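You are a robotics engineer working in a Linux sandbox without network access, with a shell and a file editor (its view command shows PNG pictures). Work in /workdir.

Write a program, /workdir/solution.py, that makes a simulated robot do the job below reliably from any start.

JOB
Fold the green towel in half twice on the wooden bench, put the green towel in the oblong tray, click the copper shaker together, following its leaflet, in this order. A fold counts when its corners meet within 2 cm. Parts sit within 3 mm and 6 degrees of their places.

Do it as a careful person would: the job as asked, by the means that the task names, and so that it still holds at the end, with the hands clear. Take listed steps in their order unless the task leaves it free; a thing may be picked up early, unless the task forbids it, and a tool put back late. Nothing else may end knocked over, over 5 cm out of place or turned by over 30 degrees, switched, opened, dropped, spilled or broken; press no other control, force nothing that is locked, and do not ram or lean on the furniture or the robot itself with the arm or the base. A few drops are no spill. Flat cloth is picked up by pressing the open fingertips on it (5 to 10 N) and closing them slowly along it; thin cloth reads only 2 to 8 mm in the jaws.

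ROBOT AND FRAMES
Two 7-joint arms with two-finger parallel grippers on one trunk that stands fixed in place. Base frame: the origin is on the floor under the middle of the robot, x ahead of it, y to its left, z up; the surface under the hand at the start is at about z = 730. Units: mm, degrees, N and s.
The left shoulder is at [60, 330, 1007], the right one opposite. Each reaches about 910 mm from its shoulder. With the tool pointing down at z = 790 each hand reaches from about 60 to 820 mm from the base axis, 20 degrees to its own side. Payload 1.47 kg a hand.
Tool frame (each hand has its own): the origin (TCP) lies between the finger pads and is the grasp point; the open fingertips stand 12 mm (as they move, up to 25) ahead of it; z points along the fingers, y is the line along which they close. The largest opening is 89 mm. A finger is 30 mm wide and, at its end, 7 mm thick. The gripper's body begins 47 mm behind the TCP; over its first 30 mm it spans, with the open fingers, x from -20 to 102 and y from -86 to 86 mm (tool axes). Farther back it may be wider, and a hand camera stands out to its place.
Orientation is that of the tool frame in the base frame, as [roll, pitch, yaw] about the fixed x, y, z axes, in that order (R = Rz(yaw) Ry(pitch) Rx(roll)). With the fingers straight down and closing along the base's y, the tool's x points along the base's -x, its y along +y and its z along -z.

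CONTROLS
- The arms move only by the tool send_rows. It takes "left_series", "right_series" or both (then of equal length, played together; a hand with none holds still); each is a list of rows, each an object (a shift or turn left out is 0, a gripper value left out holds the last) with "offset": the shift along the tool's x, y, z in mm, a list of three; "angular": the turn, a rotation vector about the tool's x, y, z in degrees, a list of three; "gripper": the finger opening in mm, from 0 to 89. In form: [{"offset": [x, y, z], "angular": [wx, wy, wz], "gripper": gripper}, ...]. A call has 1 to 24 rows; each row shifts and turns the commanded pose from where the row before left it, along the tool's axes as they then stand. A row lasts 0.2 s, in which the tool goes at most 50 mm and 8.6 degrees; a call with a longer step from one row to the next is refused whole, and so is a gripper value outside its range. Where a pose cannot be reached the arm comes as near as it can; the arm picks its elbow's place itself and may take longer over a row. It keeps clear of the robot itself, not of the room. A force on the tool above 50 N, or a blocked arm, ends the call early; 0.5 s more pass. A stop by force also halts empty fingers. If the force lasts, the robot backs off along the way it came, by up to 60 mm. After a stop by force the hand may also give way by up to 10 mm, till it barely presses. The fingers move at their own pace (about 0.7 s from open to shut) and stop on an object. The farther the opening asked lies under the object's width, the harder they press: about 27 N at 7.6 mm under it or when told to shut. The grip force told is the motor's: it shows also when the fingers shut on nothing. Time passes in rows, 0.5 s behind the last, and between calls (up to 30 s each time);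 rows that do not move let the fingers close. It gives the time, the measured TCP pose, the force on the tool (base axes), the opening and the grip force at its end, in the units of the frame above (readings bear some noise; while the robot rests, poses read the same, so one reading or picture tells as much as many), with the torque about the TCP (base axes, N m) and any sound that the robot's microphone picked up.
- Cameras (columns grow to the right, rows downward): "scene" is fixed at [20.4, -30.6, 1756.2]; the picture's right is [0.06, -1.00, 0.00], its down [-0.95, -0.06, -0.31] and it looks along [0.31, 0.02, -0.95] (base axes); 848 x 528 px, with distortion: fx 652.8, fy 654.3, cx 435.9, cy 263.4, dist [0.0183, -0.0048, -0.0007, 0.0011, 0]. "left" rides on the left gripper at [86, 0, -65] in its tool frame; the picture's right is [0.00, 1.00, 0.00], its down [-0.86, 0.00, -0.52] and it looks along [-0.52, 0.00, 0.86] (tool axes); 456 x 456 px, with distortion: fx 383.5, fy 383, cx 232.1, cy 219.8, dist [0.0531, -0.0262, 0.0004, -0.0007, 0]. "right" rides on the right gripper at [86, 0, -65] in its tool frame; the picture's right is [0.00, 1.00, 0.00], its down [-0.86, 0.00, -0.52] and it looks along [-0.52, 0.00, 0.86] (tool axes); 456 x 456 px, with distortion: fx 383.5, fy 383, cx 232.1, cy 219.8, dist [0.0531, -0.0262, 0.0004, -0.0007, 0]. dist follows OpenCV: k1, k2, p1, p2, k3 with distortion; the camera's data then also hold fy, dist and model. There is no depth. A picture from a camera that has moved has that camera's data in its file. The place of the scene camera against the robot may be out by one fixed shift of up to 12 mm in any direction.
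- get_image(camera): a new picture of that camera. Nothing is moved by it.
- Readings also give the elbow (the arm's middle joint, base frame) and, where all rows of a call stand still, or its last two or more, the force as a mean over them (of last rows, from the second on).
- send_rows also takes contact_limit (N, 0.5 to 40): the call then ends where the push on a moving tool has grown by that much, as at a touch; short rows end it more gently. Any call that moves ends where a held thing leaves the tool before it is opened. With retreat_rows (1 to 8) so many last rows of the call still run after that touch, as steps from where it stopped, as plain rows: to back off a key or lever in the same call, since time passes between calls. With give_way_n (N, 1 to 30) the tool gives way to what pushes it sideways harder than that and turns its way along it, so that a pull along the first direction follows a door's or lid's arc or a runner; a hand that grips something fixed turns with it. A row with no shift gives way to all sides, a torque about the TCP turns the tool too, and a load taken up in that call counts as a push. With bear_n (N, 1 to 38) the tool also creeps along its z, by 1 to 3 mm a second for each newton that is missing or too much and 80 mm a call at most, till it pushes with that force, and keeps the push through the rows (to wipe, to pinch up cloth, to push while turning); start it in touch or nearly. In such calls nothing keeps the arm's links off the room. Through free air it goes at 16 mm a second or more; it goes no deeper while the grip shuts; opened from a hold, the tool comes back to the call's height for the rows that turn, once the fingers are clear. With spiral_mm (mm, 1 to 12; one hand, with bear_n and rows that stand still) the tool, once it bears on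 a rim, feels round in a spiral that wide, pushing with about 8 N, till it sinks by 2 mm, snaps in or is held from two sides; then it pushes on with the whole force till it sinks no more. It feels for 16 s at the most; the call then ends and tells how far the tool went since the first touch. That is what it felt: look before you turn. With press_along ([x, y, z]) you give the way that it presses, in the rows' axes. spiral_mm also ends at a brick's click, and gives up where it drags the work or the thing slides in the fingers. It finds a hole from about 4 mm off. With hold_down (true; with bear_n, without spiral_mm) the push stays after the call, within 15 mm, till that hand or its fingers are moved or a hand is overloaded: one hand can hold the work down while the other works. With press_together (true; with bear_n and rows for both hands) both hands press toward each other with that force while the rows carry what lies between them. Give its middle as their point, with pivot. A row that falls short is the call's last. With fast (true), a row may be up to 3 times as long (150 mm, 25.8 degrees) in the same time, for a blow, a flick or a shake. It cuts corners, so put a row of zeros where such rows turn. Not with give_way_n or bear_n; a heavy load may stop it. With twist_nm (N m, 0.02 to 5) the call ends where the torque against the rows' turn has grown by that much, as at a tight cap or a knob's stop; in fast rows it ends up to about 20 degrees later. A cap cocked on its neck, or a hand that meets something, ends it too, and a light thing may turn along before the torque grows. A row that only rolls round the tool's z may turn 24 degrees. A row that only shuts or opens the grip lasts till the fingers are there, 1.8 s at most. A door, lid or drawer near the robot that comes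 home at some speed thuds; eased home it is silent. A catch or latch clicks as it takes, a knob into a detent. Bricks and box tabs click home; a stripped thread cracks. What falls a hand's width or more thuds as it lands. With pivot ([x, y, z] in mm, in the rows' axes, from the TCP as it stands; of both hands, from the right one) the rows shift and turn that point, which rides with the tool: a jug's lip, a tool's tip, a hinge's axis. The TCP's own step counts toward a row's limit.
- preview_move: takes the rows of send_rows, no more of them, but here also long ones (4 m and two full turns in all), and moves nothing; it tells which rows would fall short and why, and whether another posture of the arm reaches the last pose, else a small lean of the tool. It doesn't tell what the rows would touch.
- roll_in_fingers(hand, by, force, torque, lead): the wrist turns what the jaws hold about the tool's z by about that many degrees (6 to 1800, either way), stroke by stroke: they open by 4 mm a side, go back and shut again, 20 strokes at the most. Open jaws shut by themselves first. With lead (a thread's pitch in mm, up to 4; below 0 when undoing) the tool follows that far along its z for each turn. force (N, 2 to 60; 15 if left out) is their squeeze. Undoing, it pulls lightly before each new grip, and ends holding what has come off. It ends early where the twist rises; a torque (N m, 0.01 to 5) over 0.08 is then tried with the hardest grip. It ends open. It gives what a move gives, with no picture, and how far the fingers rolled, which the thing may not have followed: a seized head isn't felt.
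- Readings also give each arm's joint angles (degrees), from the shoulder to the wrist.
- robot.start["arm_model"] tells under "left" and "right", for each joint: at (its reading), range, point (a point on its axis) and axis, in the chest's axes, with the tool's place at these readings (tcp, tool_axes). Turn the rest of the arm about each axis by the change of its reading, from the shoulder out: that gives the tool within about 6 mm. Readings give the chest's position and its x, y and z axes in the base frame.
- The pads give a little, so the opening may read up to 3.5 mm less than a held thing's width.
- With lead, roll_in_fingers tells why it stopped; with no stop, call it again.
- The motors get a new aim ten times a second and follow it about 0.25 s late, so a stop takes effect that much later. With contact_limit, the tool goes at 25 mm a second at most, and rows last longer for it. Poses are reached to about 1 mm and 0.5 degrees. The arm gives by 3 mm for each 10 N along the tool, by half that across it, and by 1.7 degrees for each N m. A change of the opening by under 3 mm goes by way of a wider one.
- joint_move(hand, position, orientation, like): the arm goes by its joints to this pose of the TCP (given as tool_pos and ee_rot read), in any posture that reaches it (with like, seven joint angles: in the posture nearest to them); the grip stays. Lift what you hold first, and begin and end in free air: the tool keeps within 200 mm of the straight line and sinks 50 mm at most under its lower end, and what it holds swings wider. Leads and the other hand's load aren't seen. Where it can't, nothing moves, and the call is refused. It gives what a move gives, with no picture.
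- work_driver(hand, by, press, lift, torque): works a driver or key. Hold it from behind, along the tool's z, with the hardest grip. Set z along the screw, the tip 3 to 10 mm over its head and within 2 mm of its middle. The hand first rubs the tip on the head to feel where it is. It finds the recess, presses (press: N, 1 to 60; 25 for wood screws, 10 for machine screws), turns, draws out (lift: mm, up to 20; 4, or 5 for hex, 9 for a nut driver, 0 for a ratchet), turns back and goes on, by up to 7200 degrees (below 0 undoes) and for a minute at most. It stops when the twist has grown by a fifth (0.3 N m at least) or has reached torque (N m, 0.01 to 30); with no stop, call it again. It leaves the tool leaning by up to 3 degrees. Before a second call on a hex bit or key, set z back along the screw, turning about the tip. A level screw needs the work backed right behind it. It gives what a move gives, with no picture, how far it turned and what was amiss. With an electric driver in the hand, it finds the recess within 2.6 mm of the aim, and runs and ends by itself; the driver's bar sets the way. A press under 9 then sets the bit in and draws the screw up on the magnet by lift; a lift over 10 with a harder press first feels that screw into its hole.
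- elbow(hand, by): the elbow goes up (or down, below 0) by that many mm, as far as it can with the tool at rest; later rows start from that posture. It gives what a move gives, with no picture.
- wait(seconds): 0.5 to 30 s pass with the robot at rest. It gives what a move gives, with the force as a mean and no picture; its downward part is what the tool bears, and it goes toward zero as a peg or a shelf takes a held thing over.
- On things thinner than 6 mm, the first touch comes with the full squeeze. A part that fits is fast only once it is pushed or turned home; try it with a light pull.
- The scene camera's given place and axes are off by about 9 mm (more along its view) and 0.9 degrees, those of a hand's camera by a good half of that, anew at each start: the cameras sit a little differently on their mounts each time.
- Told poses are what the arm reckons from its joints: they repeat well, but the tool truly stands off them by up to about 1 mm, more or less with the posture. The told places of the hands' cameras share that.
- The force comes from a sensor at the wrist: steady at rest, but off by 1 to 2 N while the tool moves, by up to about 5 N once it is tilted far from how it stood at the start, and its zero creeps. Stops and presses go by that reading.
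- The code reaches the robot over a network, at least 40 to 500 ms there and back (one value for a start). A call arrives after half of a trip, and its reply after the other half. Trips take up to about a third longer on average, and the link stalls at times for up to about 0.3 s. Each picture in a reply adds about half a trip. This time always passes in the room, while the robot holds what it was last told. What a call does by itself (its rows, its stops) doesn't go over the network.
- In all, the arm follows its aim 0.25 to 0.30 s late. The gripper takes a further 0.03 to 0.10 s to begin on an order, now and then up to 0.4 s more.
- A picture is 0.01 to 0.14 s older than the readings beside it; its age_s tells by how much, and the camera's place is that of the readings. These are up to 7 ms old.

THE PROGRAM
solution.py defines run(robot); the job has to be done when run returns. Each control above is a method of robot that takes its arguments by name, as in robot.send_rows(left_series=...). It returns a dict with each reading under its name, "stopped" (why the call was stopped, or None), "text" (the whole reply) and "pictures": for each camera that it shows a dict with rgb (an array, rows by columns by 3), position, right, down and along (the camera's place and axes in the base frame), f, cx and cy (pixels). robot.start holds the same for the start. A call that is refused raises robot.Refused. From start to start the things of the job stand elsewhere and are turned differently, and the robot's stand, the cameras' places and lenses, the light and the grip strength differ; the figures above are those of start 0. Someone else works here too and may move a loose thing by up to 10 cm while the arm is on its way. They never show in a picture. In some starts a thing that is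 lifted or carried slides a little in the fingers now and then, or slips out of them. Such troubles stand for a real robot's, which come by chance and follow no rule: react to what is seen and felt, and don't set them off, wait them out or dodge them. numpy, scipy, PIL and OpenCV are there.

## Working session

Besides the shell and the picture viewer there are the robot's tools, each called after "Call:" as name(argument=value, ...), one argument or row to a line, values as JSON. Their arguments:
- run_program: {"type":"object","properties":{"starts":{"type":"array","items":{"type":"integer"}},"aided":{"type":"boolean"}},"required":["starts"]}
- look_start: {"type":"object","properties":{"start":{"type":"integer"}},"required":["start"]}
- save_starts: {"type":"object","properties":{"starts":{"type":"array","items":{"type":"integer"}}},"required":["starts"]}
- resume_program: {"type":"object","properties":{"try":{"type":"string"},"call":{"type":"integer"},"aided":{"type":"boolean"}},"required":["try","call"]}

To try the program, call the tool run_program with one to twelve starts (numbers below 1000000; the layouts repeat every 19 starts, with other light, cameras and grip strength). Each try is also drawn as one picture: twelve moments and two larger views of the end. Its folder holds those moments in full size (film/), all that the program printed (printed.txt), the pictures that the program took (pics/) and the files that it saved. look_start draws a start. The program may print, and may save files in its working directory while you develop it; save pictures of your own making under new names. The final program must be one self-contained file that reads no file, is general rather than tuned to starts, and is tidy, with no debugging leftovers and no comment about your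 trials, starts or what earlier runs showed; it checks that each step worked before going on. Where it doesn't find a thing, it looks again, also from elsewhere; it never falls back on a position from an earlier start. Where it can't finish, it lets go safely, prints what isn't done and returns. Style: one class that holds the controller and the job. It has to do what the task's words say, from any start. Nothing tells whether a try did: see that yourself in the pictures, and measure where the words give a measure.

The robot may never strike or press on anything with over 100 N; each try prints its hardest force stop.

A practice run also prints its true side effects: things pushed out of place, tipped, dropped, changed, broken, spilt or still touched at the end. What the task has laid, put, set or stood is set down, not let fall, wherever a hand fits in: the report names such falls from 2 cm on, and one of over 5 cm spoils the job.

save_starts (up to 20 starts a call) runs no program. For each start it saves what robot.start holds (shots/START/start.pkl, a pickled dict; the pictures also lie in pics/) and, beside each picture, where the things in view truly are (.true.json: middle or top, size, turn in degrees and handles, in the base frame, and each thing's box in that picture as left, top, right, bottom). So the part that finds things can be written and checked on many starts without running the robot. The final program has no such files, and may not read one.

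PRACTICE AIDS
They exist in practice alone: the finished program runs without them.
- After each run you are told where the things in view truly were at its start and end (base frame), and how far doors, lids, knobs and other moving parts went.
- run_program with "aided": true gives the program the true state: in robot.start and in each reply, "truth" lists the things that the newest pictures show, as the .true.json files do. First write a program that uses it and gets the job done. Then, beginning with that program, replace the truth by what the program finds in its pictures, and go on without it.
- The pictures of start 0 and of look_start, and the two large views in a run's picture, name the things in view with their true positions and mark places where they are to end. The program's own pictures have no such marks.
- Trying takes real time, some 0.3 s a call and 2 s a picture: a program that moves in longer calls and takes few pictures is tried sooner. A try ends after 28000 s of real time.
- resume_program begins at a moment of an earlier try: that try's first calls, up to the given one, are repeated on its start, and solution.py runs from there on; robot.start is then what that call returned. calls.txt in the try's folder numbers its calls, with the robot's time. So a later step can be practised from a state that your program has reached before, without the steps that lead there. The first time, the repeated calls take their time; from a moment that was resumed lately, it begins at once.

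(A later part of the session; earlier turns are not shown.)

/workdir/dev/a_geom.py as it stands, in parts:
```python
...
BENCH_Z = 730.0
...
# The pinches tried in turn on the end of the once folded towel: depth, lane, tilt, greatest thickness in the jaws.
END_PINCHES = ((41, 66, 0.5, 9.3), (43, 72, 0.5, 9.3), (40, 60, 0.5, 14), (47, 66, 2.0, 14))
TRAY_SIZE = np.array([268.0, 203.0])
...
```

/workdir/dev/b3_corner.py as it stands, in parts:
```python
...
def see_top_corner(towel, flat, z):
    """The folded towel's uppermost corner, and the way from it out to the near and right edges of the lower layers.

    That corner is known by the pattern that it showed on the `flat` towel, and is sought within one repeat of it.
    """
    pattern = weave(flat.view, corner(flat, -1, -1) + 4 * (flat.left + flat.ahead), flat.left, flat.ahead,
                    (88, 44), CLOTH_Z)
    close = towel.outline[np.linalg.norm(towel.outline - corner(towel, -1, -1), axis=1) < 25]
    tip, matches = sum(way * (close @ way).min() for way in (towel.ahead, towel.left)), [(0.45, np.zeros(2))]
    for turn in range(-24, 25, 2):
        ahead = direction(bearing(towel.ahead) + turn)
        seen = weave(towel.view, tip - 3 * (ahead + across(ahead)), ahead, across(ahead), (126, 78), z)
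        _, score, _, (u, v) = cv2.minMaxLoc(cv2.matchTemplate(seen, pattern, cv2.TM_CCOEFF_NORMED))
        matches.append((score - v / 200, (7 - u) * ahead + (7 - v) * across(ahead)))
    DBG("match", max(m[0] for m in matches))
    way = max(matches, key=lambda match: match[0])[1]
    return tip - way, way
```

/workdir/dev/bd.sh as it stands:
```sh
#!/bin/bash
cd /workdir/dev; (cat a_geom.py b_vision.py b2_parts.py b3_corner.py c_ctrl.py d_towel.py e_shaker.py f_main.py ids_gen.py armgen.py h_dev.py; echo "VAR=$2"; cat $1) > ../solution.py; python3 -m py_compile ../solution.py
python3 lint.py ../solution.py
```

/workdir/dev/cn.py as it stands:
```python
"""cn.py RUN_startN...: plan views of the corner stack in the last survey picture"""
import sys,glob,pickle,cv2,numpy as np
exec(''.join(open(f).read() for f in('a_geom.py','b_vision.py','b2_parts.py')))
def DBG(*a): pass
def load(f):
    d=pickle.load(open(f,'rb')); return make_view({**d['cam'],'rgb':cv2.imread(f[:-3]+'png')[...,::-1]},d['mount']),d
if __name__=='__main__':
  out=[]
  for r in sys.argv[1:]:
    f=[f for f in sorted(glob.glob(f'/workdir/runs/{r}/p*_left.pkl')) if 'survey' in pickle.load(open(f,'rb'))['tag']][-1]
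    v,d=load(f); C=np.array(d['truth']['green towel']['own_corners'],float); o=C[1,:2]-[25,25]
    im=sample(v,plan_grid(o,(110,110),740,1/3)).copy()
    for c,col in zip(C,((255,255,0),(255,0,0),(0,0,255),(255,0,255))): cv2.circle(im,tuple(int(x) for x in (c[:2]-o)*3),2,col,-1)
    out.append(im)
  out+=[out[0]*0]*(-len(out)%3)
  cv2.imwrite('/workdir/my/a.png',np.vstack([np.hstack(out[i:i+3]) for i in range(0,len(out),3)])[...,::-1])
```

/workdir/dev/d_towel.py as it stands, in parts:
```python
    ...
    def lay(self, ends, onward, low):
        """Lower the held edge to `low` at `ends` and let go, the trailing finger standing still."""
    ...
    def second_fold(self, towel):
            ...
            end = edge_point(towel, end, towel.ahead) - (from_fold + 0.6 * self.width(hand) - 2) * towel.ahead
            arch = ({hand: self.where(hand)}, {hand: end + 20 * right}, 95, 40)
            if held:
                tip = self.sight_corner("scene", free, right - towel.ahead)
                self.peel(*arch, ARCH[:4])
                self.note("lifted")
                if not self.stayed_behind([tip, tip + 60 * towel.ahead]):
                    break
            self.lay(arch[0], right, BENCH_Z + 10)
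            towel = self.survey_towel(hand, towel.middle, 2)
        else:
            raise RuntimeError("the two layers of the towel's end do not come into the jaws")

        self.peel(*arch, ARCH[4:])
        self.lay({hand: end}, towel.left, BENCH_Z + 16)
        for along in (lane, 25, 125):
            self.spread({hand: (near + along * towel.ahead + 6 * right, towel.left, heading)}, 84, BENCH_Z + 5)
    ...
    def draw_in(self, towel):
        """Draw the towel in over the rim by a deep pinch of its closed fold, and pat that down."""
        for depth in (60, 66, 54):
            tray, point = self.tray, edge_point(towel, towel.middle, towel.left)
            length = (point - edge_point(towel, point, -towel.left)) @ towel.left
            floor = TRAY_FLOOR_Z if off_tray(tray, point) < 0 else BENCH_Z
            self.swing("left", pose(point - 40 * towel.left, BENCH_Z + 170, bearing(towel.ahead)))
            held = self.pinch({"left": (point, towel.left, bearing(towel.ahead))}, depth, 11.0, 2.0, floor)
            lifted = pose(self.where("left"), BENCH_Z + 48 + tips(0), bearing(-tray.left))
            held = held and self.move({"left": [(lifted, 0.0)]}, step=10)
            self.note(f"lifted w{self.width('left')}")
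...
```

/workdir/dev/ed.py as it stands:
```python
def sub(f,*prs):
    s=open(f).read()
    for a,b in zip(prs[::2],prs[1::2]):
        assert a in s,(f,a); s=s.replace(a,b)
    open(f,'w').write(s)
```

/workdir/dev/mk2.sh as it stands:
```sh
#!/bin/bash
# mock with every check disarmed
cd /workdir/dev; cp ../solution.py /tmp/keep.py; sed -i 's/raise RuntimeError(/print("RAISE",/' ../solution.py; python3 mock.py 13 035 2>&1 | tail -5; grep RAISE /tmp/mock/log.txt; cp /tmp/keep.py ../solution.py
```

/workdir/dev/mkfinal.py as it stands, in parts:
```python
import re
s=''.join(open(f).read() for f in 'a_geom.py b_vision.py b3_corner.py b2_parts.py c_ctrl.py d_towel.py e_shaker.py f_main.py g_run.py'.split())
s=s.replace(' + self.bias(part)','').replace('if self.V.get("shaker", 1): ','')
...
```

```bash
cd /workdir/dev; cat > /tmp/e.py <<'E'
from ed import sub
sub('b3_corner.py','''    That corner is known by the pattern that it showed on the `flat` towel, and is sought within one repeat of it.
''','''    That corner is known by the pattern that it showed on the `flat` towel. As the pattern repeats, a match farther
    in counts only where it is much the better one.
''',
'''    tip, matches = sum(way * (close @ way).min() for way in (towel.ahead, towel.left)), [(0.45, np.zeros(2))]
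''','''    tip, matches = sum(way * (close @ way).min() for way in (towel.ahead, towel.left)), []
''',
'''(126, 78), z)
        _, score, _, (u, v) = cv2.minMaxLoc(cv2.matchTemplate(seen, pattern, cv2.TM_CCOEFF_NORMED))
''','''(156, 78), z)
        scores = cv2.matchTemplate(seen, pattern, cv2.TM_CCOEFF_NORMED)
        scores[:, 39:] -= 0.27
        _, score, _, (u, v) = cv2.minMaxLoc(scores)
''',
'''    way = max(matches, key=lambda match: match[0])[1]
''','''    score, way = max(matches, key=lambda match: match[0])
    if score < 0.35:
        raise RuntimeError("the towel's uppermost corner is not seen")
''')
sub('a_geom.py','END_PINCHES = ((41, 66, 0.5, 9.3), (43, 72, 0.5, 9.3), (40, 60, 0.5, 14), (47, 66, 2.0, 14))',
'''END_PINCHES = ((41, 66, 0.5, 9.3), (43, 72, 0.5, 9.3), (40, 60, 0.5, 9.3), (46, 68, 0.5, 9.7), (37, 64, 0.5, 9.7),
               (43, 56, 0.5, 14), (47, 66, 2.0, 14))''')
sub('d_towel.py','for depth in (60, 66, 54):','for depth in (self.V.get("D", 50), 56, 62):',
'self.lay(arch[0], right, BENCH_Z + 10)','self.lay(arch[0], right, BENCH_Z + (18 if held else 10))')
E
PYTHONPATH=. python3 /tmp/e.py; cat h_dev.py | head -80; ls *.py | tr '\n' ' '; grep -l see_top_corner *.py
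```

```text
import time, pickle
class Dev(Job):
    npic=0; ncall=0; t0=time.time()
    def __init__(s,robot):
        s.k=start_id(robot)
        if 'arm_model' not in robot.start: robot.start['arm_model']=ARM
        super().__init__(robot); s.truth={}; s.learn(robot.start)
    def learn(s,reply):
        for t in reply.get('truth') or []: s.truth[t['name']]=t
    def tagof(s):
        import sys
        f=sys._getframe(2); n=[]
        while f and len(n)<2:
            if f.f_code.co_name not in('call','move','swing','picture','look','<listcomp>','<dictcomp>'): n.append(f.f_code.co_name)
            f=f.f_back
        return '<'.join(n)
    def call(s,control,**a):
        tag=s.tagof()
        try: reply=super().call(control,**a)
        except s.robot.Refused as e:
            print('REFUSED',tag,control,str(e)[:300]); raise
        s.learn(reply); s.ncall+=1
        if control=='get_image':
            cam=a['camera']; p=dict(reply['pictures'][cam]); s.npic+=1
            name=f'p{s.npic:03d}_{cam}'
            cv2.imwrite(name+'.png',p.pop('rgb')[...,::-1])
            pickle.dump(dict(cam=p,state={k:v for k,v in s.state.items() if k not in('pictures','truth','arm_model')},truth=dict(s.truth),tag=tag,mount=s.mount[cam]),open(name+'.pkl','wb'))
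            print(f'#{s.ncall} PIC',name,tag)
        elif control!='preview_move':
            hs=[h for h in HANDS if h+'_series' in a or a.get('hand')==h]
            L=reply; I=lambda v:[int(round(x)) for x in v]
            print(f"#{s.ncall} [{tag}] {'' if control=='send_rows' else control}{'B' if 'bear_n' in a else ''} t={L['time_s']}",' | '.join(f"{h[0]} {np.round(s.where(h)[:3],1).tolist()} {I(s.where(h)[3:])} F{L[h+'_force']} w{L[h+'_grip_width']} g{L[h+'_grasp_force']} J{I(L[h+'_joint angles'])} M{L[h+'_moment']}" for h in hs))
            ex=[l for l in L['text'].split('\n') if not l.startswith(("left_","right_","chest","time_s","left joints","right joints"))]
            if ex: print('    !!',' / '.join(ex)[:500])
        return reply
    def corners(s):
        return np.array(s.truth['green towel']['own_corners'],float) if 'green towel' in s.truth else np.zeros((4,3))
    def note(s,tag):
        if 'green towel' not in s.truth: return 0
        if not any(t['name']=='green towel' for t in s.state.get('truth') or []): tag+='(stale)'
        t=s.truth['green towel']; C=s.corners(); d=max(np.linalg.norm(a-b) for a in C for b in C); e=max(distance(a,b) for a in C for b in C)
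        I=lambda v:[int(round(x)) for x in v]
        print('  towel',tag,'NL',I(C[1]),'FL-NL',I(C[0]-C[1]),'NR-NL',I(C[2]-C[1]),'FR-NR',I(C[3]-C[2]),'top',int(t.get('top_z',0)),'open',t['lies_open'],'span',round(d),round(e))
        return d
    def pt(s,tag,*ps):
        o=[]
        for p in ps:
            t=s.truth.get(NAMES[p.name])
            if t: o.append(f"{p.name} {[int(x) for x in t['centre'][:2]+t['foot_top_z']]} t{t['tilt']}"+(f" err{(s.places[p.name]-t['centre'][:2]).round(1).tolist()}" if tag[:2] in('si','su') else ''))
        print('  parts',tag,' | '.join(o))
    V={}; dropped=()
    def pinch(s,edges,depth,force,*a):
        return super().pinch(edges,depth,s.V.get('F',force) if depth>60 else force,*a)
    def lay(s,ends,onward,low):
        if len(ends)==2 and low==BENCH_Z+16: ends={h:e-s.V.get('less',0)*onward for h,e in ends.items()}
        return super().lay(ends,onward,low)
    def bring_part(s,part,top,around,clearing):
        n=s.V.get('tip',{}).get(part.name,0)
        if n:
            if not {part.name,top.name}<=set(s.places): s.find_parts(top,around)
            pts=s.obstacles(top,part); here=s.places[part.name]; out=s.azimuth('right',here); spot=clearing+[0,-70]; az=s.azimuth('right',spot)-85
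            g=max((waist_grasp(part,0,here,h,-28) for h in out+np.arange(-120,121,15)),key=lambda p:min(room(p,part.size+18,pts),20)-abs(p[3]-out)/30)
            for i in range(n):
                s.rise(['right']); s.swing('right',pose(g,950,g[3],g[4:])); r=waist_grasp(part,(91,180)[i],spot,az,(63,68)[i])
                if s.pick(part,g,False):
                    s.move({'right':[(p,None) for p in(shifted(g,z=8),pose(g,900,g[3]),pose(r,900,az),shifted(r,z=40))]},step=20); s.lower(shifted(r,z=-15),3,3)
                s.let_go(part); s.pt('INJECT',part); g=waist_grasp(part,91,np.array(s.truth[NAMES[part.name]]['centre'][:2]),az,-21)
            s.places={}
        return super().bring_part(part,top,around,clearing)
    def drop(s,part,way):
        how=s.V.get('drop',{}).get(part.name)
        if how is None or part.name in s.dropped: return way
        s.dropped+=(part.name,); g=way[0]
        if how==0: pts=[(p,None) for p in way[:2]]+[((way[1]*2+way[2])/3,None),(way[2],89),(way[2],89)]
        else:
            a=pose(g,g[2]+110,g[3],lean(g[3],how)); pts=[(g,None),(pose(g,a[2],g[3]),None),(a,None),(a,89),(a,89)]
        s.move({'right':pts},step=20); s.move({'right':[(s.where('right'),part.size-20)]*6}); s.pt('INJECT',part)
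        return [s.where('right')]
    def note_tray(s,t):
a_geom.py a_geom_127.py armgen.py b2_parts.py b2_parts_127.py b3_corner.py b3_corner_084.py b3_corner_127.py b_vision.py c_ctrl.py c_ctrl_127.py cn.py core0.py crop.py d_towel.py d_towel_035.py d_towel_051.py d_towel_057.py d_towel_062.py d_towel_084.py d_towel_094.py d_towel_097.py d_towel_113.py d_towel_127.py d_towel_old.py devmix.py dr.py e1.py e10.py e2.py e3.py e4.py e5.py e6.py e7.py e8.py e9.py e_shaker.py e_shaker_old.py ed.py ev.py f1.py f1a.py f2.py f2a.py f2b.py f2c.py f2d.py f2e.py f2s.py f3.py f3s.py f4.py f5.py f_main.py f_main_127.py final_062.py final_097.py final_110.py final_113.py final_127.py g1.py g10.py g11.py g12.py g13.py g14.py g15.py g16.py g17.py g18.py g19.py g2.py g20.py g21.py g22.py g23.py g24.py g25.py g26.py g27.py g28.py g29.py g3.py g4.py g5.py g6.py g7.py g8.py g9.py g_run.py h_dev.py ids.py ids_gen.py le.py lg.py lib0.py lint.py m1.py mkfinal.py ml.py mm.py mo.py mock.py mont.py mp.py obj.py off.py p2.py pc.py pp.py pv.py s2.py s3.py s4.py s5.py s6.py sq.py st.py sv.py t1.py t10.py t11.py t12.py t13.py t14.py t15.py t16.py t17.py t2.py t3.py t4.py t5.py t6.py t7.py t8.py t9.py tr.py vis0.py x6.py b3_corner.py
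b3_corner_084.py
b3_corner_127.py
d_towel.py
d_towel_057.py
d_towel_062.py
d_towel_084.py
d_towel_094.py
d_towel_097.py
d_towel_113.py
d_towel_127.py
final_062.py
final_097.py
final_110.py
final_113.py
final_127.py
t10.py
```

```bash
cd /workdir/dev; cat t10.py; cat lib0.py | head -30
```

```text
from cn import *
import cn
L=[]
def DBG(*a): L.append(a)
exec(open('b3_corner.py').read())
def pk(r,cam): return [(f,pickle.load(open(f,'rb'))) for f in sorted(glob.glob(f'{r}/p*_{cam}.pkl'))]
for r in [d for a in sys.argv[1:] for d in sorted(glob.glob(f'/workdir/runs/{a}*'))]:
    if ' TRAY' not in open(r+'/log.txt').read(): continue
    v,d=load([f for f,d in pk(r,'right') if 'survey' in d['tag'] and d['truth']['green towel']['lies_open']>0.9][-1]); flat=see_towel(v,d['truth']['green towel']['centre'][:2])
    v,d=load([f for f,d in pk(r,'left') if 'survey' in d['tag']][-1]); T=d['truth']['green towel']; C=np.array(T['own_corners']); t=see_towel(v,T['centre'][:2],740)
    w=see_top_corner(t,flat,741)[1]; tip=corner(t,-1,-1); I=lambda a:str(np.round(a).astype(int).tolist()).replace(' ','')
    print(r[14:].replace('start',''),'span',int(max(np.linalg.norm(a-b) for a in C for b in C)),'%.2f'%L[-1][1],'short',I(-w),'true',I((C[2]-C.min(0))[:2]),end='\n')
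import cv2
import numpy as np
from scipy.optimize import least_squares
from scipy.spatial.transform import Rotation

HANDS = ("left", "right")
BENCH_Z = 730.0
UP = np.array([0.0, 0.0, 1.0])

def wrap(angle):
    return (angle + 180.0) % 360.0 - 180.0

def bearing(v):
    return float(np.degrees(np.arctan2(v[1], v[0])))

def direction(angle):
    return np.array([np.cos(np.radians(angle)), np.sin(np.radians(angle))])

def unit(v):
    return np.asarray(v, float) / np.linalg.norm(v)

def pose(xy, z, heading, tilt=(0.0, 0.0)):
    return np.array([xy[0], xy[1], z, heading, tilt[0], tilt[1]], float)

def lean(toward, angle):
    d = direction(toward)
    return np.array([d[1], -d[0]]) * angle

def axes(p):
    upright = Rotation.from_euler("xz", [180.0, p[3]], degrees=True)
```

```bash
cd /workdir/dev; python3 t10.py 131 2>&1 | tail -13; ./bd.sh m1.py "{'all':dict(shaker=0),2:dict(D=30),21:dict(D=38),9:dict(D=46),18:dict(D=30),37:dict(D=38),12:dict(D=46),6:dict(D=30),25:dict(D=38),11:dict(D=46),28:dict(D=30),10:dict(D=38),15:dict(D=46)}"; ./mk2.sh; cat m1.py
```

```text
131_1 span 7 0.93 short [2,3] true [3,2]
131_104 span 11 0.93 short [2,4] true [7,2]
131_107 span 7 0.92 short [7,4] true [6,1]
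131_14 span 17 0.92 short [9,7] true [10,7]
131_143 span 12 0.94 short [9,3] true [8,0]
131_18 span 9 0.93 short [5,3] true [8,2]
131_2 span 46 0.70 short [39,-6] true [44,0]
131_29 span 14 0.94 short [10,4] true [11,0]
131_4 span 10 0.91 short [3,9] true [3,8]
131_5 span 9 0.94 short [4,3] true [5,1]
131_6 span 13 0.94 short [5,3] true [5,0]
131_67 span 43 0.93 short [4,2] true [4,4]
mock calls 170
RAISE the towel does not turn toward the tray
RAISE the tray does not turn
RAISE the towel's corners no longer meet
def run(robot):
    s=Dev(robot); s.V={**VAR.get('all',{}),**VAR.get(s.k,{})}; print(s.k,s.V)
    try: s.do(); print('ALL OK')
    except (RuntimeError,robot.Refused) as e: print('FAIL',e)
    s.stand_clear()
```

Call:
run_program(
  starts=[2,21,9,18,37,12,6,25,11,28,10,15],
  aided=true,
)

```text
start 2: the program ran to its end; ended at 352 s after 168 calls; force stops 0; side effects: none; picture: runs/132_start2/film.png
truly, at the start (base frame, mm): green towel middle [505.0, 29.0, 731.0], its own corners [[663.0, 244.0, 731.0], [362.0, 247.0, 731.0], [354.0, -176.0, 731.0], [654.0, -179.0, 732.0]], 100% lying open; wooden bench top [599.0, -251.0, 730.0], turned 90.0 degrees; shaker boot middle [463.0, -249.0, 739.0], turned -140.0 degrees; shaker tin middle [456.0, -364.0, 774.0], turned 99.0 degrees; strainer middle [349.0, -268.0, 737.0], turned 23.0 degrees; shaker dome middle [591.0, -318.0, 751.0], turned -44.0 degrees; shaker cap middle [616.0, -224.0, 739.0], turned 118.0 degrees; blue box inner wall middle [478.0, -451.0, 731.0], turned to 0.0 degrees (shut 90.0, open 0.0); blue box wall top middle [478.0, -478.0, 731.0], turned to -0.0 degrees (shut 90.0, open 0.0); blue box right front ear middle [363.0, -504.0, 731.0], turned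 to -0.0 degrees (shut 90.0, open 0.0); blue box front wall middle [478.0, -505.0, 731.0], turned to -0.0 degrees (shut 90.0, open 0.0); blue box left front ear middle [594.0, -504.0, 731.0], turned to -0.0 degrees (shut 90.0, open 0.0); blue box right side middle [363.0, -616.0, 731.0], turned to 0.0 degrees (shut 90.0, open 0.0); brandy middle [662.0, -429.0, 739.0], turned -90.0 degrees; blue box middle [478.0, -616.0, 731.0], turned -180.0 degrees
truly, at the end (base frame, mm): green towel middle [503.0, 369.0, 738.0], its own corners [[392.0, 305.0, 737.0], [392.0, 307.0, 735.0], [399.0, 310.0, 743.0], [400.0, 308.0, 738.0]], 26% lying open; wooden bench top [599.0, -251.0, 730.0], turned 90.0 degrees; tray top [497.0, 365.0, 734.0], turned -93.0 degrees; shaker boot middle [463.0, -249.0, 739.0], turned -140.0 degrees; shaker tin middle [456.0, -364.0, 774.0], turned 99.0 degrees; strainer middle [349.0, -268.0, 737.0], turned 23.0 degrees; shaker dome middle [591.0, -318.0, 751.0], turned -44.0 degrees; shaker cap middle [616.0, -224.0, 739.0], turned 118.0 degrees; blue box right front ear middle [363.0, -504.0, 731.0], turned to -0.0 degrees (shut 90.0, open 0.0); ring handle middle [455.0, 580.0, 760.0], turned 90.0 degrees; blue box right side middle [363.0, -616.0, 731.0], turned to 0.0 degrees (shut 90.0, open 0.0); blue box wall top middle [478.0, -478.0, 731.0], turned to -0.0 degrees (shut 90.0, open 0.0); blue box inner wall middle [478.0, -451.0, 731.0], turned to 0.0 degrees (shut 90.0, open 0.0); blue box front wall middle [478.0, -505.0, 731.0], turned to -0.0 degrees (shut 90.0, open 0.0); oblong tray middle [497.0, 365.0, 740.0], turned -93.0 degrees; blue box middle [478.0, -616.0, 731.0], turned -180.0 degrees
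truly, parts that move: blue box inner wall turns from 90 (shut) to 0 (open) degrees: 0 at the start, 0 to 0 on the way, 0 at the end; blue box wall top turns from 90 (shut) to 0 (open) degrees: -0 at the start, -0 to -0 on the way, -0 at the end; blue box right front ear turns from 90 (shut) to 0 (open) degrees: -0 at the start, -0 to -0 on the way, -0 at the end; blue box front wall turns from 90 (shut) to 0 (open) degrees: -0 at the start, -0 to -0 on the way, -0 at the end; blue box left front ear turns from 90 (shut) to 0 (open) degrees: -0 at the start, -0 to -0 on the way, -0 at the end; blue box right side turns from 90 (shut) to 0 (open) degrees: 0 at the start, 0 to 0 on the way, 0 at the end; blue box back wall turns from 90 (shut) to 0 (open) degrees: -0 at the start, -0 to -0 on the way, -0 at the end

start 21: the program ran to its end; ended at 326 s after 155 calls; force stops 0; side effects: none; picture: runs/132_start21/film.png
truly, at the start (base frame, mm): green towel middle [505.0, 29.0, 731.0], its own corners [[663.0, 244.0, 731.0], [362.0, 247.0, 731.0], [354.0, -176.0, 731.0], [654.0, -179.0, 732.0]], 100% lying open; wooden bench top [599.0, -251.0, 730.0], turned 90.0 degrees; tray top [499.0, 364.0, 734.0], turned -93.0 degrees; shaker boot middle [463.0, -249.0, 739.0], turned -140.0 degrees; shaker tin middle [456.0, -364.0, 774.0], turned 99.0 degrees; strainer middle [349.0, -268.0, 737.0], turned 23.0 degrees; shaker dome middle [591.0, -318.0, 751.0], turned -44.0 degrees; shaker cap middle [616.0, -224.0, 739.0], turned 118.0 degrees; blue box inner wall middle [478.0, -451.0, 731.0], turned to 0.0 degrees (shut 90.0, open 0.0); blue box wall top middle [478.0, -478.0, 731.0], turned to -0.0 degrees (shut 90.0, open 0.0);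 brandy middle [662.0, -429.0, 739.0], turned -90.0 degrees; blue box front wall middle [478.0, -505.0, 731.0], turned to -0.0 degrees (shut 90.0, open 0.0); blue box left front ear middle [594.0, -504.0, 731.0], turned to -0.0 degrees (shut 90.0, open 0.0); blue box right front ear middle [363.0, -504.0, 731.0], turned to -0.0 degrees (shut 90.0, open 0.0); oblong tray middle [499.0, 364.0, 740.0], turned -93.0 degrees; curacao middle [662.0, -534.0, 739.0], turned -90.0 degrees
truly, at the end (base frame, mm): green towel middle [491.0, 370.0, 738.0], its own corners [[382.0, 307.0, 737.0], [384.0, 309.0, 735.0], [386.0, 309.0, 743.0], [384.0, 308.0, 740.0]], 27% lying open; wooden bench top [599.0, -251.0, 730.0], turned 90.0 degrees; tray top [499.0, 364.0, 734.0], turned -93.0 degrees; shaker boot middle [463.0, -249.0, 739.0], turned -140.0 degrees; shaker tin middle [456.0, -364.0, 774.0], turned 99.0 degrees; strainer middle [349.0, -268.0, 737.0], turned 23.0 degrees; shaker dome middle [591.0, -318.0, 751.0], turned -44.0 degrees; shaker cap middle [616.0, -224.0, 739.0], turned 118.0 degrees; blue box right front ear middle [363.0, -504.0, 731.0], turned to -0.0 degrees (shut 90.0, open 0.0); ring handle middle [455.0, 580.0, 760.0], turned 90.0 degrees; blue box right side middle [363.0, -616.0, 731.0], turned to 0.0 degrees (shut 90.0, open 0.0); blue box wall top middle [478.0, -478.0, 731.0], turned to -0.0 degrees (shut 90.0, open 0.0); blue box inner wall middle [478.0, -451.0, 731.0], turned to 0.0 degrees (shut 90.0, open 0.0); blue box front wall middle [478.0, -505.0, 731.0], turned to -0.0 degrees (shut 90.0, open 0.0); oblong tray middle [499.0, 364.0, 740.0], turned -93.0 degrees; blue box middle [478.0, -616.0, 731.0], turned -180.0 degrees
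truly, parts that move: blue box inner wall turns from 90 (shut) to 0 (open) degrees: 0 at the start, 0 to 0 on the way, 0 at the end; blue box wall top turns from 90 (shut) to 0 (open) degrees: -0 at the start, -0 to -0 on the way, -0 at the end; blue box front wall turns from 90 (shut) to 0 (open) degrees: -0 at the start, -0 to -0 on the way, -0 at the end; blue box left front ear turns from 90 (shut) to 0 (open) degrees: -0 at the start, -0 to -0 on the way, -0 at the end; blue box right front ear turns from 90 (shut) to 0 (open) degrees: -0 at the start, -0 to -0 on the way, -0 at the end; blue box right side turns from 90 (shut) to 0 (open) degrees: 0 at the start, 0 to 0 on the way, 0 at the end; blue box right back ear turns from 90 (shut) to 0 (open) degrees: 0 at the start, 0 to 0 on the way, 0 at the end; blue box back wall turns from 90 (shut) to 0 (open) degrees: -0 at the start, -0 to -0 on the way, -0 at the end

start 9: the program ran to its end; ended at 313 s after 160 calls; force stops 0; side effects: none; picture: runs/132_start9/film.png
truly, at the start (base frame, mm): green towel middle [534.0, 84.0, 731.0], its own corners [[697.0, 295.0, 731.0], [397.0, 305.0, 731.0], [378.0, -117.0, 731.0], [678.0, -127.0, 732.0]], 100% lying open; wooden bench top [649.0, -201.0, 730.0], turned 90.0 degrees; tray top [559.0, 409.0, 734.0], turned -90.0 degrees; shaker boot middle [574.0, -214.0, 739.0], turned 88.0 degrees; shaker tin middle [545.0, -310.0, 774.0], turned -145.0 degrees; strainer middle [430.0, -239.0, 737.0], turned 93.0 degrees; shaker dome middle [692.0, -240.0, 751.0], turned 143.0 degrees; shaker cap middle [414.0, -318.0, 739.0], turned 138.0 degrees; blue box inner wall middle [528.0, -401.0, 731.0], turned to 0.0 degrees (shut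 90.0, open 0.0); blue box wall top middle [528.0, -428.0, 731.0], turned to -0.0 degrees (shut 90.0, open 0.0); blue box right front ear middle [413.0, -454.0, 731.0], turned to -0.0 degrees (shut 90.0, open 0.0); blue box front wall middle [528.0, -455.0, 731.0], turned to -0.0 degrees (shut 90.0, open 0.0); blue box left front ear middle [644.0, -454.0, 731.0], turned to -0.0 degrees (shut 90.0, open 0.0); brandy middle [712.0, -379.0, 739.0], turned -90.0 degrees; blue box right side middle [413.0, -566.0, 731.0], turned to 0.0 degrees (shut 90.0, open 0.0); blue box middle [528.0, -566.0, 731.0], turned -180.0 degrees
truly, at the end (base frame, mm): green towel middle [558.0, 408.0, 739.0], its own corners [[457.0, 338.0, 736.0], [455.0, 340.0, 735.0], [462.0, 336.0, 743.0], [460.0, 337.0, 739.0]], 26% lying open; wooden bench top [649.0, -201.0, 730.0], turned 90.0 degrees; tray top [558.0, 410.0, 734.0], turned -91.0 degrees; shaker boot middle [574.0, -214.0, 739.0], turned 88.0 degrees; shaker tin middle [545.0, -310.0, 774.0], turned -145.0 degrees; strainer middle [430.0, -239.0, 737.0], turned 93.0 degrees; shaker dome middle [692.0, -240.0, 751.0], turned 143.0 degrees; shaker cap middle [414.0, -318.0, 739.0], turned 138.0 degrees; blue box right front ear middle [413.0, -454.0, 731.0], turned to -0.0 degrees (shut 90.0, open 0.0); blue box right side middle [413.0, -566.0, 731.0], turned to 0.0 degrees (shut 90.0, open 0.0); blue box front wall middle [528.0, -455.0, 731.0], turned to -0.0 degrees (shut 90.0, open 0.0); blue box wall top middle [528.0, -428.0, 731.0], turned to -0.0 degrees (shut 90.0, open 0.0); ring handle middle [505.0, 630.0, 760.0], turned 90.0 degrees; blue box right back ear middle [413.0, -676.0, 731.0], turned to 0.0 degrees (shut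 90.0, open 0.0); blue box inner wall middle [528.0, -401.0, 731.0], turned to 0.0 degrees (shut 90.0, open 0.0); blue box middle [528.0, -566.0, 731.0], turned -180.0 degrees
truly, parts that move: blue box inner wall turns from 90 (shut) to 0 (open) degrees: 0 at the start, 0 to 0 on the way, 0 at the end; blue box wall top turns from 90 (shut) to 0 (open) degrees: -0 at the start, -0 to -0 on the way, -0 at the end; blue box right front ear turns from 90 (shut) to 0 (open) degrees: -0 at the start, -0 to -0 on the way, -0 at the end; blue box front wall turns from 90 (shut) to 0 (open) degrees: -0 at the start, -0 to -0 on the way, -0 at the end; blue box left front ear turns from 90 (shut) to 0 (open) degrees: -0 at the start, -0 to -0 on the way, -0 at the end; blue box right side turns from 90 (shut) to 0 (open) degrees: 0 at the start, 0 to 0 on the way, 0 at the end; blue box right back ear turns from 90 (shut) to 0 (open) degrees: 0 at the start, 0 to 0 on the way, 0 at the end; blue box back wall turns from 90 (shut) to 0 (open) degrees: -0 at the start, -0 to -0 on the way, -0 at the end

start 18: the program ran to its end; ended at 357 s after 158 calls; force stops 0; side effects: none; picture: runs/132_start18/film.png
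truly, at the start (base frame, mm): green towel middle [543.0, 72.0, 731.0], its own corners [[708.0, 281.0, 731.0], [409.0, 295.0, 731.0], [385.0, -127.0, 731.0], [684.0, -141.0, 732.0]], 100% lying open; wooden bench top [649.0, -201.0, 730.0], turned 90.0 degrees; tray top [513.0, 420.0, 734.0], turned -86.0 degrees; shaker boot middle [648.0, -273.0, 739.0], turned 91.0 degrees; shaker tin middle [570.0, -189.0, 774.0], turned 19.0 degrees; strainer middle [557.0, -331.0, 737.0], turned 17.0 degrees; shaker dome middle [436.0, -205.0, 751.0], turned 147.0 degrees; shaker cap middle [453.0, -335.0, 739.0], turned -124.0 degrees; blue box inner wall middle [528.0, -401.0, 731.0], turned to 0.0 degrees (shut 90.0, open 0.0); blue box wall top middle [528.0, -428.0, 731.0], turned to -0.0 degrees (shut 90.0, open 0.0); blue box right front ear middle [413.0, -454.0, 731.0], turned to -0.0 degrees (shut 90.0, open 0.0); blue box front wall middle [528.0, -455.0, 731.0], turned to -0.0 degrees (shut 90.0, open 0.0); blue box left front ear middle [644.0, -454.0, 731.0], turned to -0.0 degrees (shut 90.0, open 0.0); brandy middle [712.0, -379.0, 739.0], turned -90.0 degrees; blue box right side middle [413.0, -566.0, 731.0], turned to 0.0 degrees (shut 90.0, open 0.0); blue box middle [528.0, -566.0, 731.0], turned -180.0 degrees
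truly, at the end (base frame, mm): green towel middle [546.0, 97.0, 737.0], its own corners [[612.0, -8.0, 733.0], [612.0, -3.0, 731.0], [613.0, 3.0, 736.0], [616.0, -6.0, 735.0]], 25% lying open; wooden bench top [649.0, -201.0, 730.0], turned 90.0 degrees; tray top [509.0, 355.0, 734.0], turned 4.0 degrees; shaker boot middle [648.0, -273.0, 739.0], turned 91.0 degrees; shaker tin middle [570.0, -189.0, 774.0], turned 19.0 degrees; strainer middle [557.0, -331.0, 737.0], turned 17.0 degrees; shaker dome middle [436.0, -205.0, 751.0], turned 147.0 degrees; shaker cap middle [453.0, -335.0, 739.0], turned -124.0 degrees; blue box right front ear middle [413.0, -454.0, 731.0], turned to -0.0 degrees (shut 90.0, open 0.0); blue box right side middle [413.0, -566.0, 731.0], turned to 0.0 degrees (shut 90.0, open 0.0); blue box front wall middle [528.0, -455.0, 731.0], turned to -0.0 degrees (shut 90.0, open 0.0); blue box wall top middle [528.0, -428.0, 731.0], turned to -0.0 degrees (shut 90.0, open 0.0); ring handle middle [505.0, 630.0, 760.0], turned 90.0 degrees; oblong tray middle [509.0, 355.0, 740.0], turned 4.0 degrees; blue box right back ear middle [413.0, -676.0, 731.0], turned to 0.0 degrees (shut 90.0, open 0.0); blue box inner wall middle [528.0, -401.0, 731.0], turned to 0.0 degrees (shut 90.0, open 0.0)
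truly, parts that move: blue box inner wall turns from 90 (shut) to 0 (open) degrees: 0 at the start, 0 to 0 on the way, 0 at the end; blue box wall top turns from 90 (shut) to 0 (open) degrees: -0 at the start, -0 to -0 on the way, -0 at the end; blue box right front ear turns from 90 (shut) to 0 (open) degrees: -0 at the start, -0 to -0 on the way, -0 at the end; blue box front wall turns from 90 (shut) to 0 (open) degrees: -0 at the start, -0 to -0 on the way, -0 at the end; blue box left front ear turns from 90 (shut) to 0 (open) degrees: -0 at the start, -0 to -0 on the way, -0 at the end; blue box right side turns from 90 (shut) to 0 (open) degrees: 0 at the start, 0 to 0 on the way, 0 at the end; blue box right back ear turns from 90 (shut) to 0 (open) degrees: 0 at the start, 0 to 0 on the way, 0 at the end; blue box back wall turns from 90 (shut) to 0 (open) degrees: -0 at the start, -0 to -0 on the way, -0 at the end

start 37: the program ran to its end; ended at 344 s after 148 calls; force stops 0; side effects: none; picture: runs/132_start37/film.png
truly, at the start (base frame, mm): green towel middle [543.0, 72.0, 731.0], its own corners [[708.0, 281.0, 731.0], [409.0, 295.0, 731.0], [385.0, -127.0, 731.0], [684.0, -141.0, 732.0]], 100% lying open; wooden bench top [649.0, -201.0, 730.0], turned 90.0 degrees; shaker boot middle [648.0, -273.0, 739.0], turned 91.0 degrees; shaker tin middle [570.0, -189.0, 774.0], turned 19.0 degrees; strainer middle [557.0, -331.0, 737.0], turned 17.0 degrees; shaker dome middle [436.0, -205.0, 751.0], turned 147.0 degrees; shaker cap middle [453.0, -335.0, 739.0], turned -124.0 degrees; blue box inner wall middle [528.0, -401.0, 731.0], turned to 0.0 degrees (shut 90.0, open 0.0); blue box right front ear middle [413.0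, -454.0, 731.0], turned to -0.0 degrees (shut 90.0, open 0.0); blue box wall top middle [528.0, -428.0, 731.0], turned to -0.0 degrees (shut 90.0, open 0.0); blue box front wall middle [528.0, -455.0, 731.0], turned to -0.0 degrees (shut 90.0, open 0.0); blue box right side middle [413.0, -566.0, 731.0], turned to 0.0 degrees (shut 90.0, open 0.0); blue box left front ear middle [644.0, -454.0, 731.0], turned to -0.0 degrees (shut 90.0, open 0.0); oblong tray middle [513.0, 420.0, 740.0], turned -86.0 degrees; blue box middle [528.0, -566.0, 731.0], turned -180.0 degrees; brandy middle [712.0, -379.0, 739.0], turned -90.0 degrees
truly, at the end (base frame, mm): green towel middle [507.0, 418.0, 738.0], its own corners [[400.0, 346.0, 737.0], [400.0, 352.0, 735.0], [414.0, 342.0, 745.0], [411.0, 344.0, 739.0]], 27% lying open; wooden bench top [649.0, -201.0, 730.0], turned 90.0 degrees; tray top [511.0, 418.0, 734.0], turned -87.0 degrees; shaker boot middle [648.0, -273.0, 739.0], turned 91.0 degrees; shaker tin middle [570.0, -189.0, 774.0], turned 19.0 degrees; strainer middle [557.0, -331.0, 737.0], turned 17.0 degrees; shaker dome middle [436.0, -205.0, 751.0], turned 147.0 degrees; shaker cap middle [453.0, -335.0, 739.0], turned -124.0 degrees; blue box right front ear middle [413.0, -454.0, 731.0], turned to -0.0 degrees (shut 90.0, open 0.0); blue box right side middle [413.0, -566.0, 731.0], turned to 0.0 degrees (shut 90.0, open 0.0); oblong tray middle [511.0, 418.0, 740.0], turned -87.0 degrees; blue box front wall middle [528.0, -455.0, 731.0], turned to -0.0 degrees (shut 90.0, open 0.0); blue box wall top middle [528.0, -428.0, 731.0], turned to -0.0 degrees (shut 90.0, open 0.0); ring handle middle [505.0, 630.0, 760.0], turned 90.0 degrees; blue box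 right back ear middle [413.0, -676.0, 731.0], turned to 0.0 degrees (shut 90.0, open 0.0); blue box inner wall middle [528.0, -401.0, 731.0], turned to 0.0 degrees (shut 90.0, open 0.0)
truly, parts that move: blue box inner wall turns from 90 (shut) to 0 (open) degrees: 0 at the start, 0 to 0 on the way, 0 at the end; blue box right front ear turns from 90 (shut) to 0 (open) degrees: -0 at the start, -0 to -0 on the way, -0 at the end; blue box wall top turns from 90 (shut) to 0 (open) degrees: -0 at the start, -0 to -0 on the way, -0 at the end; blue box front wall turns from 90 (shut) to 0 (open) degrees: -0 at the start, -0 to -0 on the way, -0 at the end; blue box right side turns from 90 (shut) to 0 (open) degrees: 0 at the start, 0 to 0 on the way, 0 at the end; blue box left front ear turns from 90 (shut) to 0 (open) degrees: -0 at the start, -0 to -0 on the way, -0 at the end; blue box back wall turns from 90 (shut) to 0 (open) degrees: -0 at the start, -0 to -0 on the way, -0 at the end; blue box right back ear turns from 90 (shut) to 0 (open) degrees: 0 at the start, 0 to 0 on the way, 0 at the end

start 12: the program ran to its end; ended at 386 s after 164 calls; force stops 0; side effects: none; picture: runs/132_start12/film.png
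truly, at the start (base frame, mm): green towel middle [628.0, -33.0, 731.0], its own corners [[782.0, 183.0, 731.0], [483.0, 182.0, 731.0], [481.0, -240.0, 731.0], [780.0, -237.0, 737.0]], 100% lying open; wooden bench top [699.0, -301.0, 730.0], turned 90.0 degrees; shaker boot middle [593.0, -330.0, 739.0], turned -48.0 degrees; shaker tin middle [471.0, -272.0, 774.0], turned -22.0 degrees; strainer middle [492.0, -374.0, 737.0], turned 16.0 degrees; shaker dome middle [708.0, -354.0, 751.0], turned 151.0 degrees; shaker cap middle [629.0, -421.0, 739.0], turned -102.0 degrees; blue box right front ear middle [463.0, -554.0, 731.0], turned to -0.0 degrees (shut 90.0, open 0.0); blue box inner wall middle [578.0, -501.0, 731.0], turned to 0.0 degrees (shut 90.0, open 0.0); blue box wall top middle [578.0, -528.0, 731.0], turned to -0.0 degrees (shut 90.0, open 0.0); blue box front wall middle [578.0, -555.0, 731.0], turned to -0.0 degrees (shut 90.0, open 0.0); oblong tray middle [627.0, 312.0, 740.0], turned -92.0 degrees
truly, at the end (base frame, mm): green towel middle [635.0, 315.0, 739.0], its own corners [[531.0, 247.0, 737.0], [533.0, 249.0, 735.0], [533.0, 254.0, 743.0], [527.0, 253.0, 738.0]], 26% lying open; wooden bench top [699.0, -301.0, 730.0], turned 90.0 degrees; tray top [630.0, 309.0, 734.0], turned -92.0 degrees; shaker boot middle [593.0, -330.0, 739.0], turned -48.0 degrees; shaker tin middle [471.0, -272.0, 774.0], turned -22.0 degrees; strainer middle [492.0, -374.0, 737.0], turned 16.0 degrees; shaker dome middle [708.0, -354.0, 751.0], turned 151.0 degrees; shaker cap middle [629.0, -421.0, 739.0], turned -102.0 degrees; blue box right front ear middle [463.0, -554.0, 731.0], turned to -0.0 degrees (shut 90.0, open 0.0); ring handle middle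 [555.0, 530.0, 760.0], turned 90.0 degrees; blue box right side middle [463.0, -666.0, 731.0], turned to 0.0 degrees (shut 90.0, open 0.0); blue box inner wall middle [578.0, -501.0, 731.0], turned to 0.0 degrees (shut 90.0, open 0.0); blue box wall top middle [578.0, -528.0, 731.0], turned to -0.0 degrees (shut 90.0, open 0.0); cover ring middle [555.0, 605.0, 736.0], turned 90.0 degrees; blue box front wall middle [578.0, -555.0, 731.0], turned to -0.0 degrees (shut 90.0, open 0.0)
truly, parts that move: blue box right front ear turns from 90 (shut) to 0 (open) degrees: -0 at the start, -0 to -0 on the way, -0 at the end; blue box inner wall turns from 90 (shut) to 0 (open) degrees: 0 at the start, 0 to 0 on the way, 0 at the end; blue box wall top turns from 90 (shut) to 0 (open) degrees: -0 at the start, -0 to -0 on the way, -0 at the end; blue box front wall turns from 90 (shut) to 0 (open) degrees: -0 at the start, -0 to -0 on the way, -0 at the end; blue box right side turns from 90 (shut) to 0 (open) degrees: 0 at the start, 0 to 0 on the way, 0 at the end; blue box left front ear turns from 90 (shut) to 0 (open) degrees: -0 at the start, -0 to -0 on the way, -0 at the end

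start 6: the program ran to its end; ended at 380 s after 167 calls; force stops 0; side effects: none; picture: runs/132_start6/film.png
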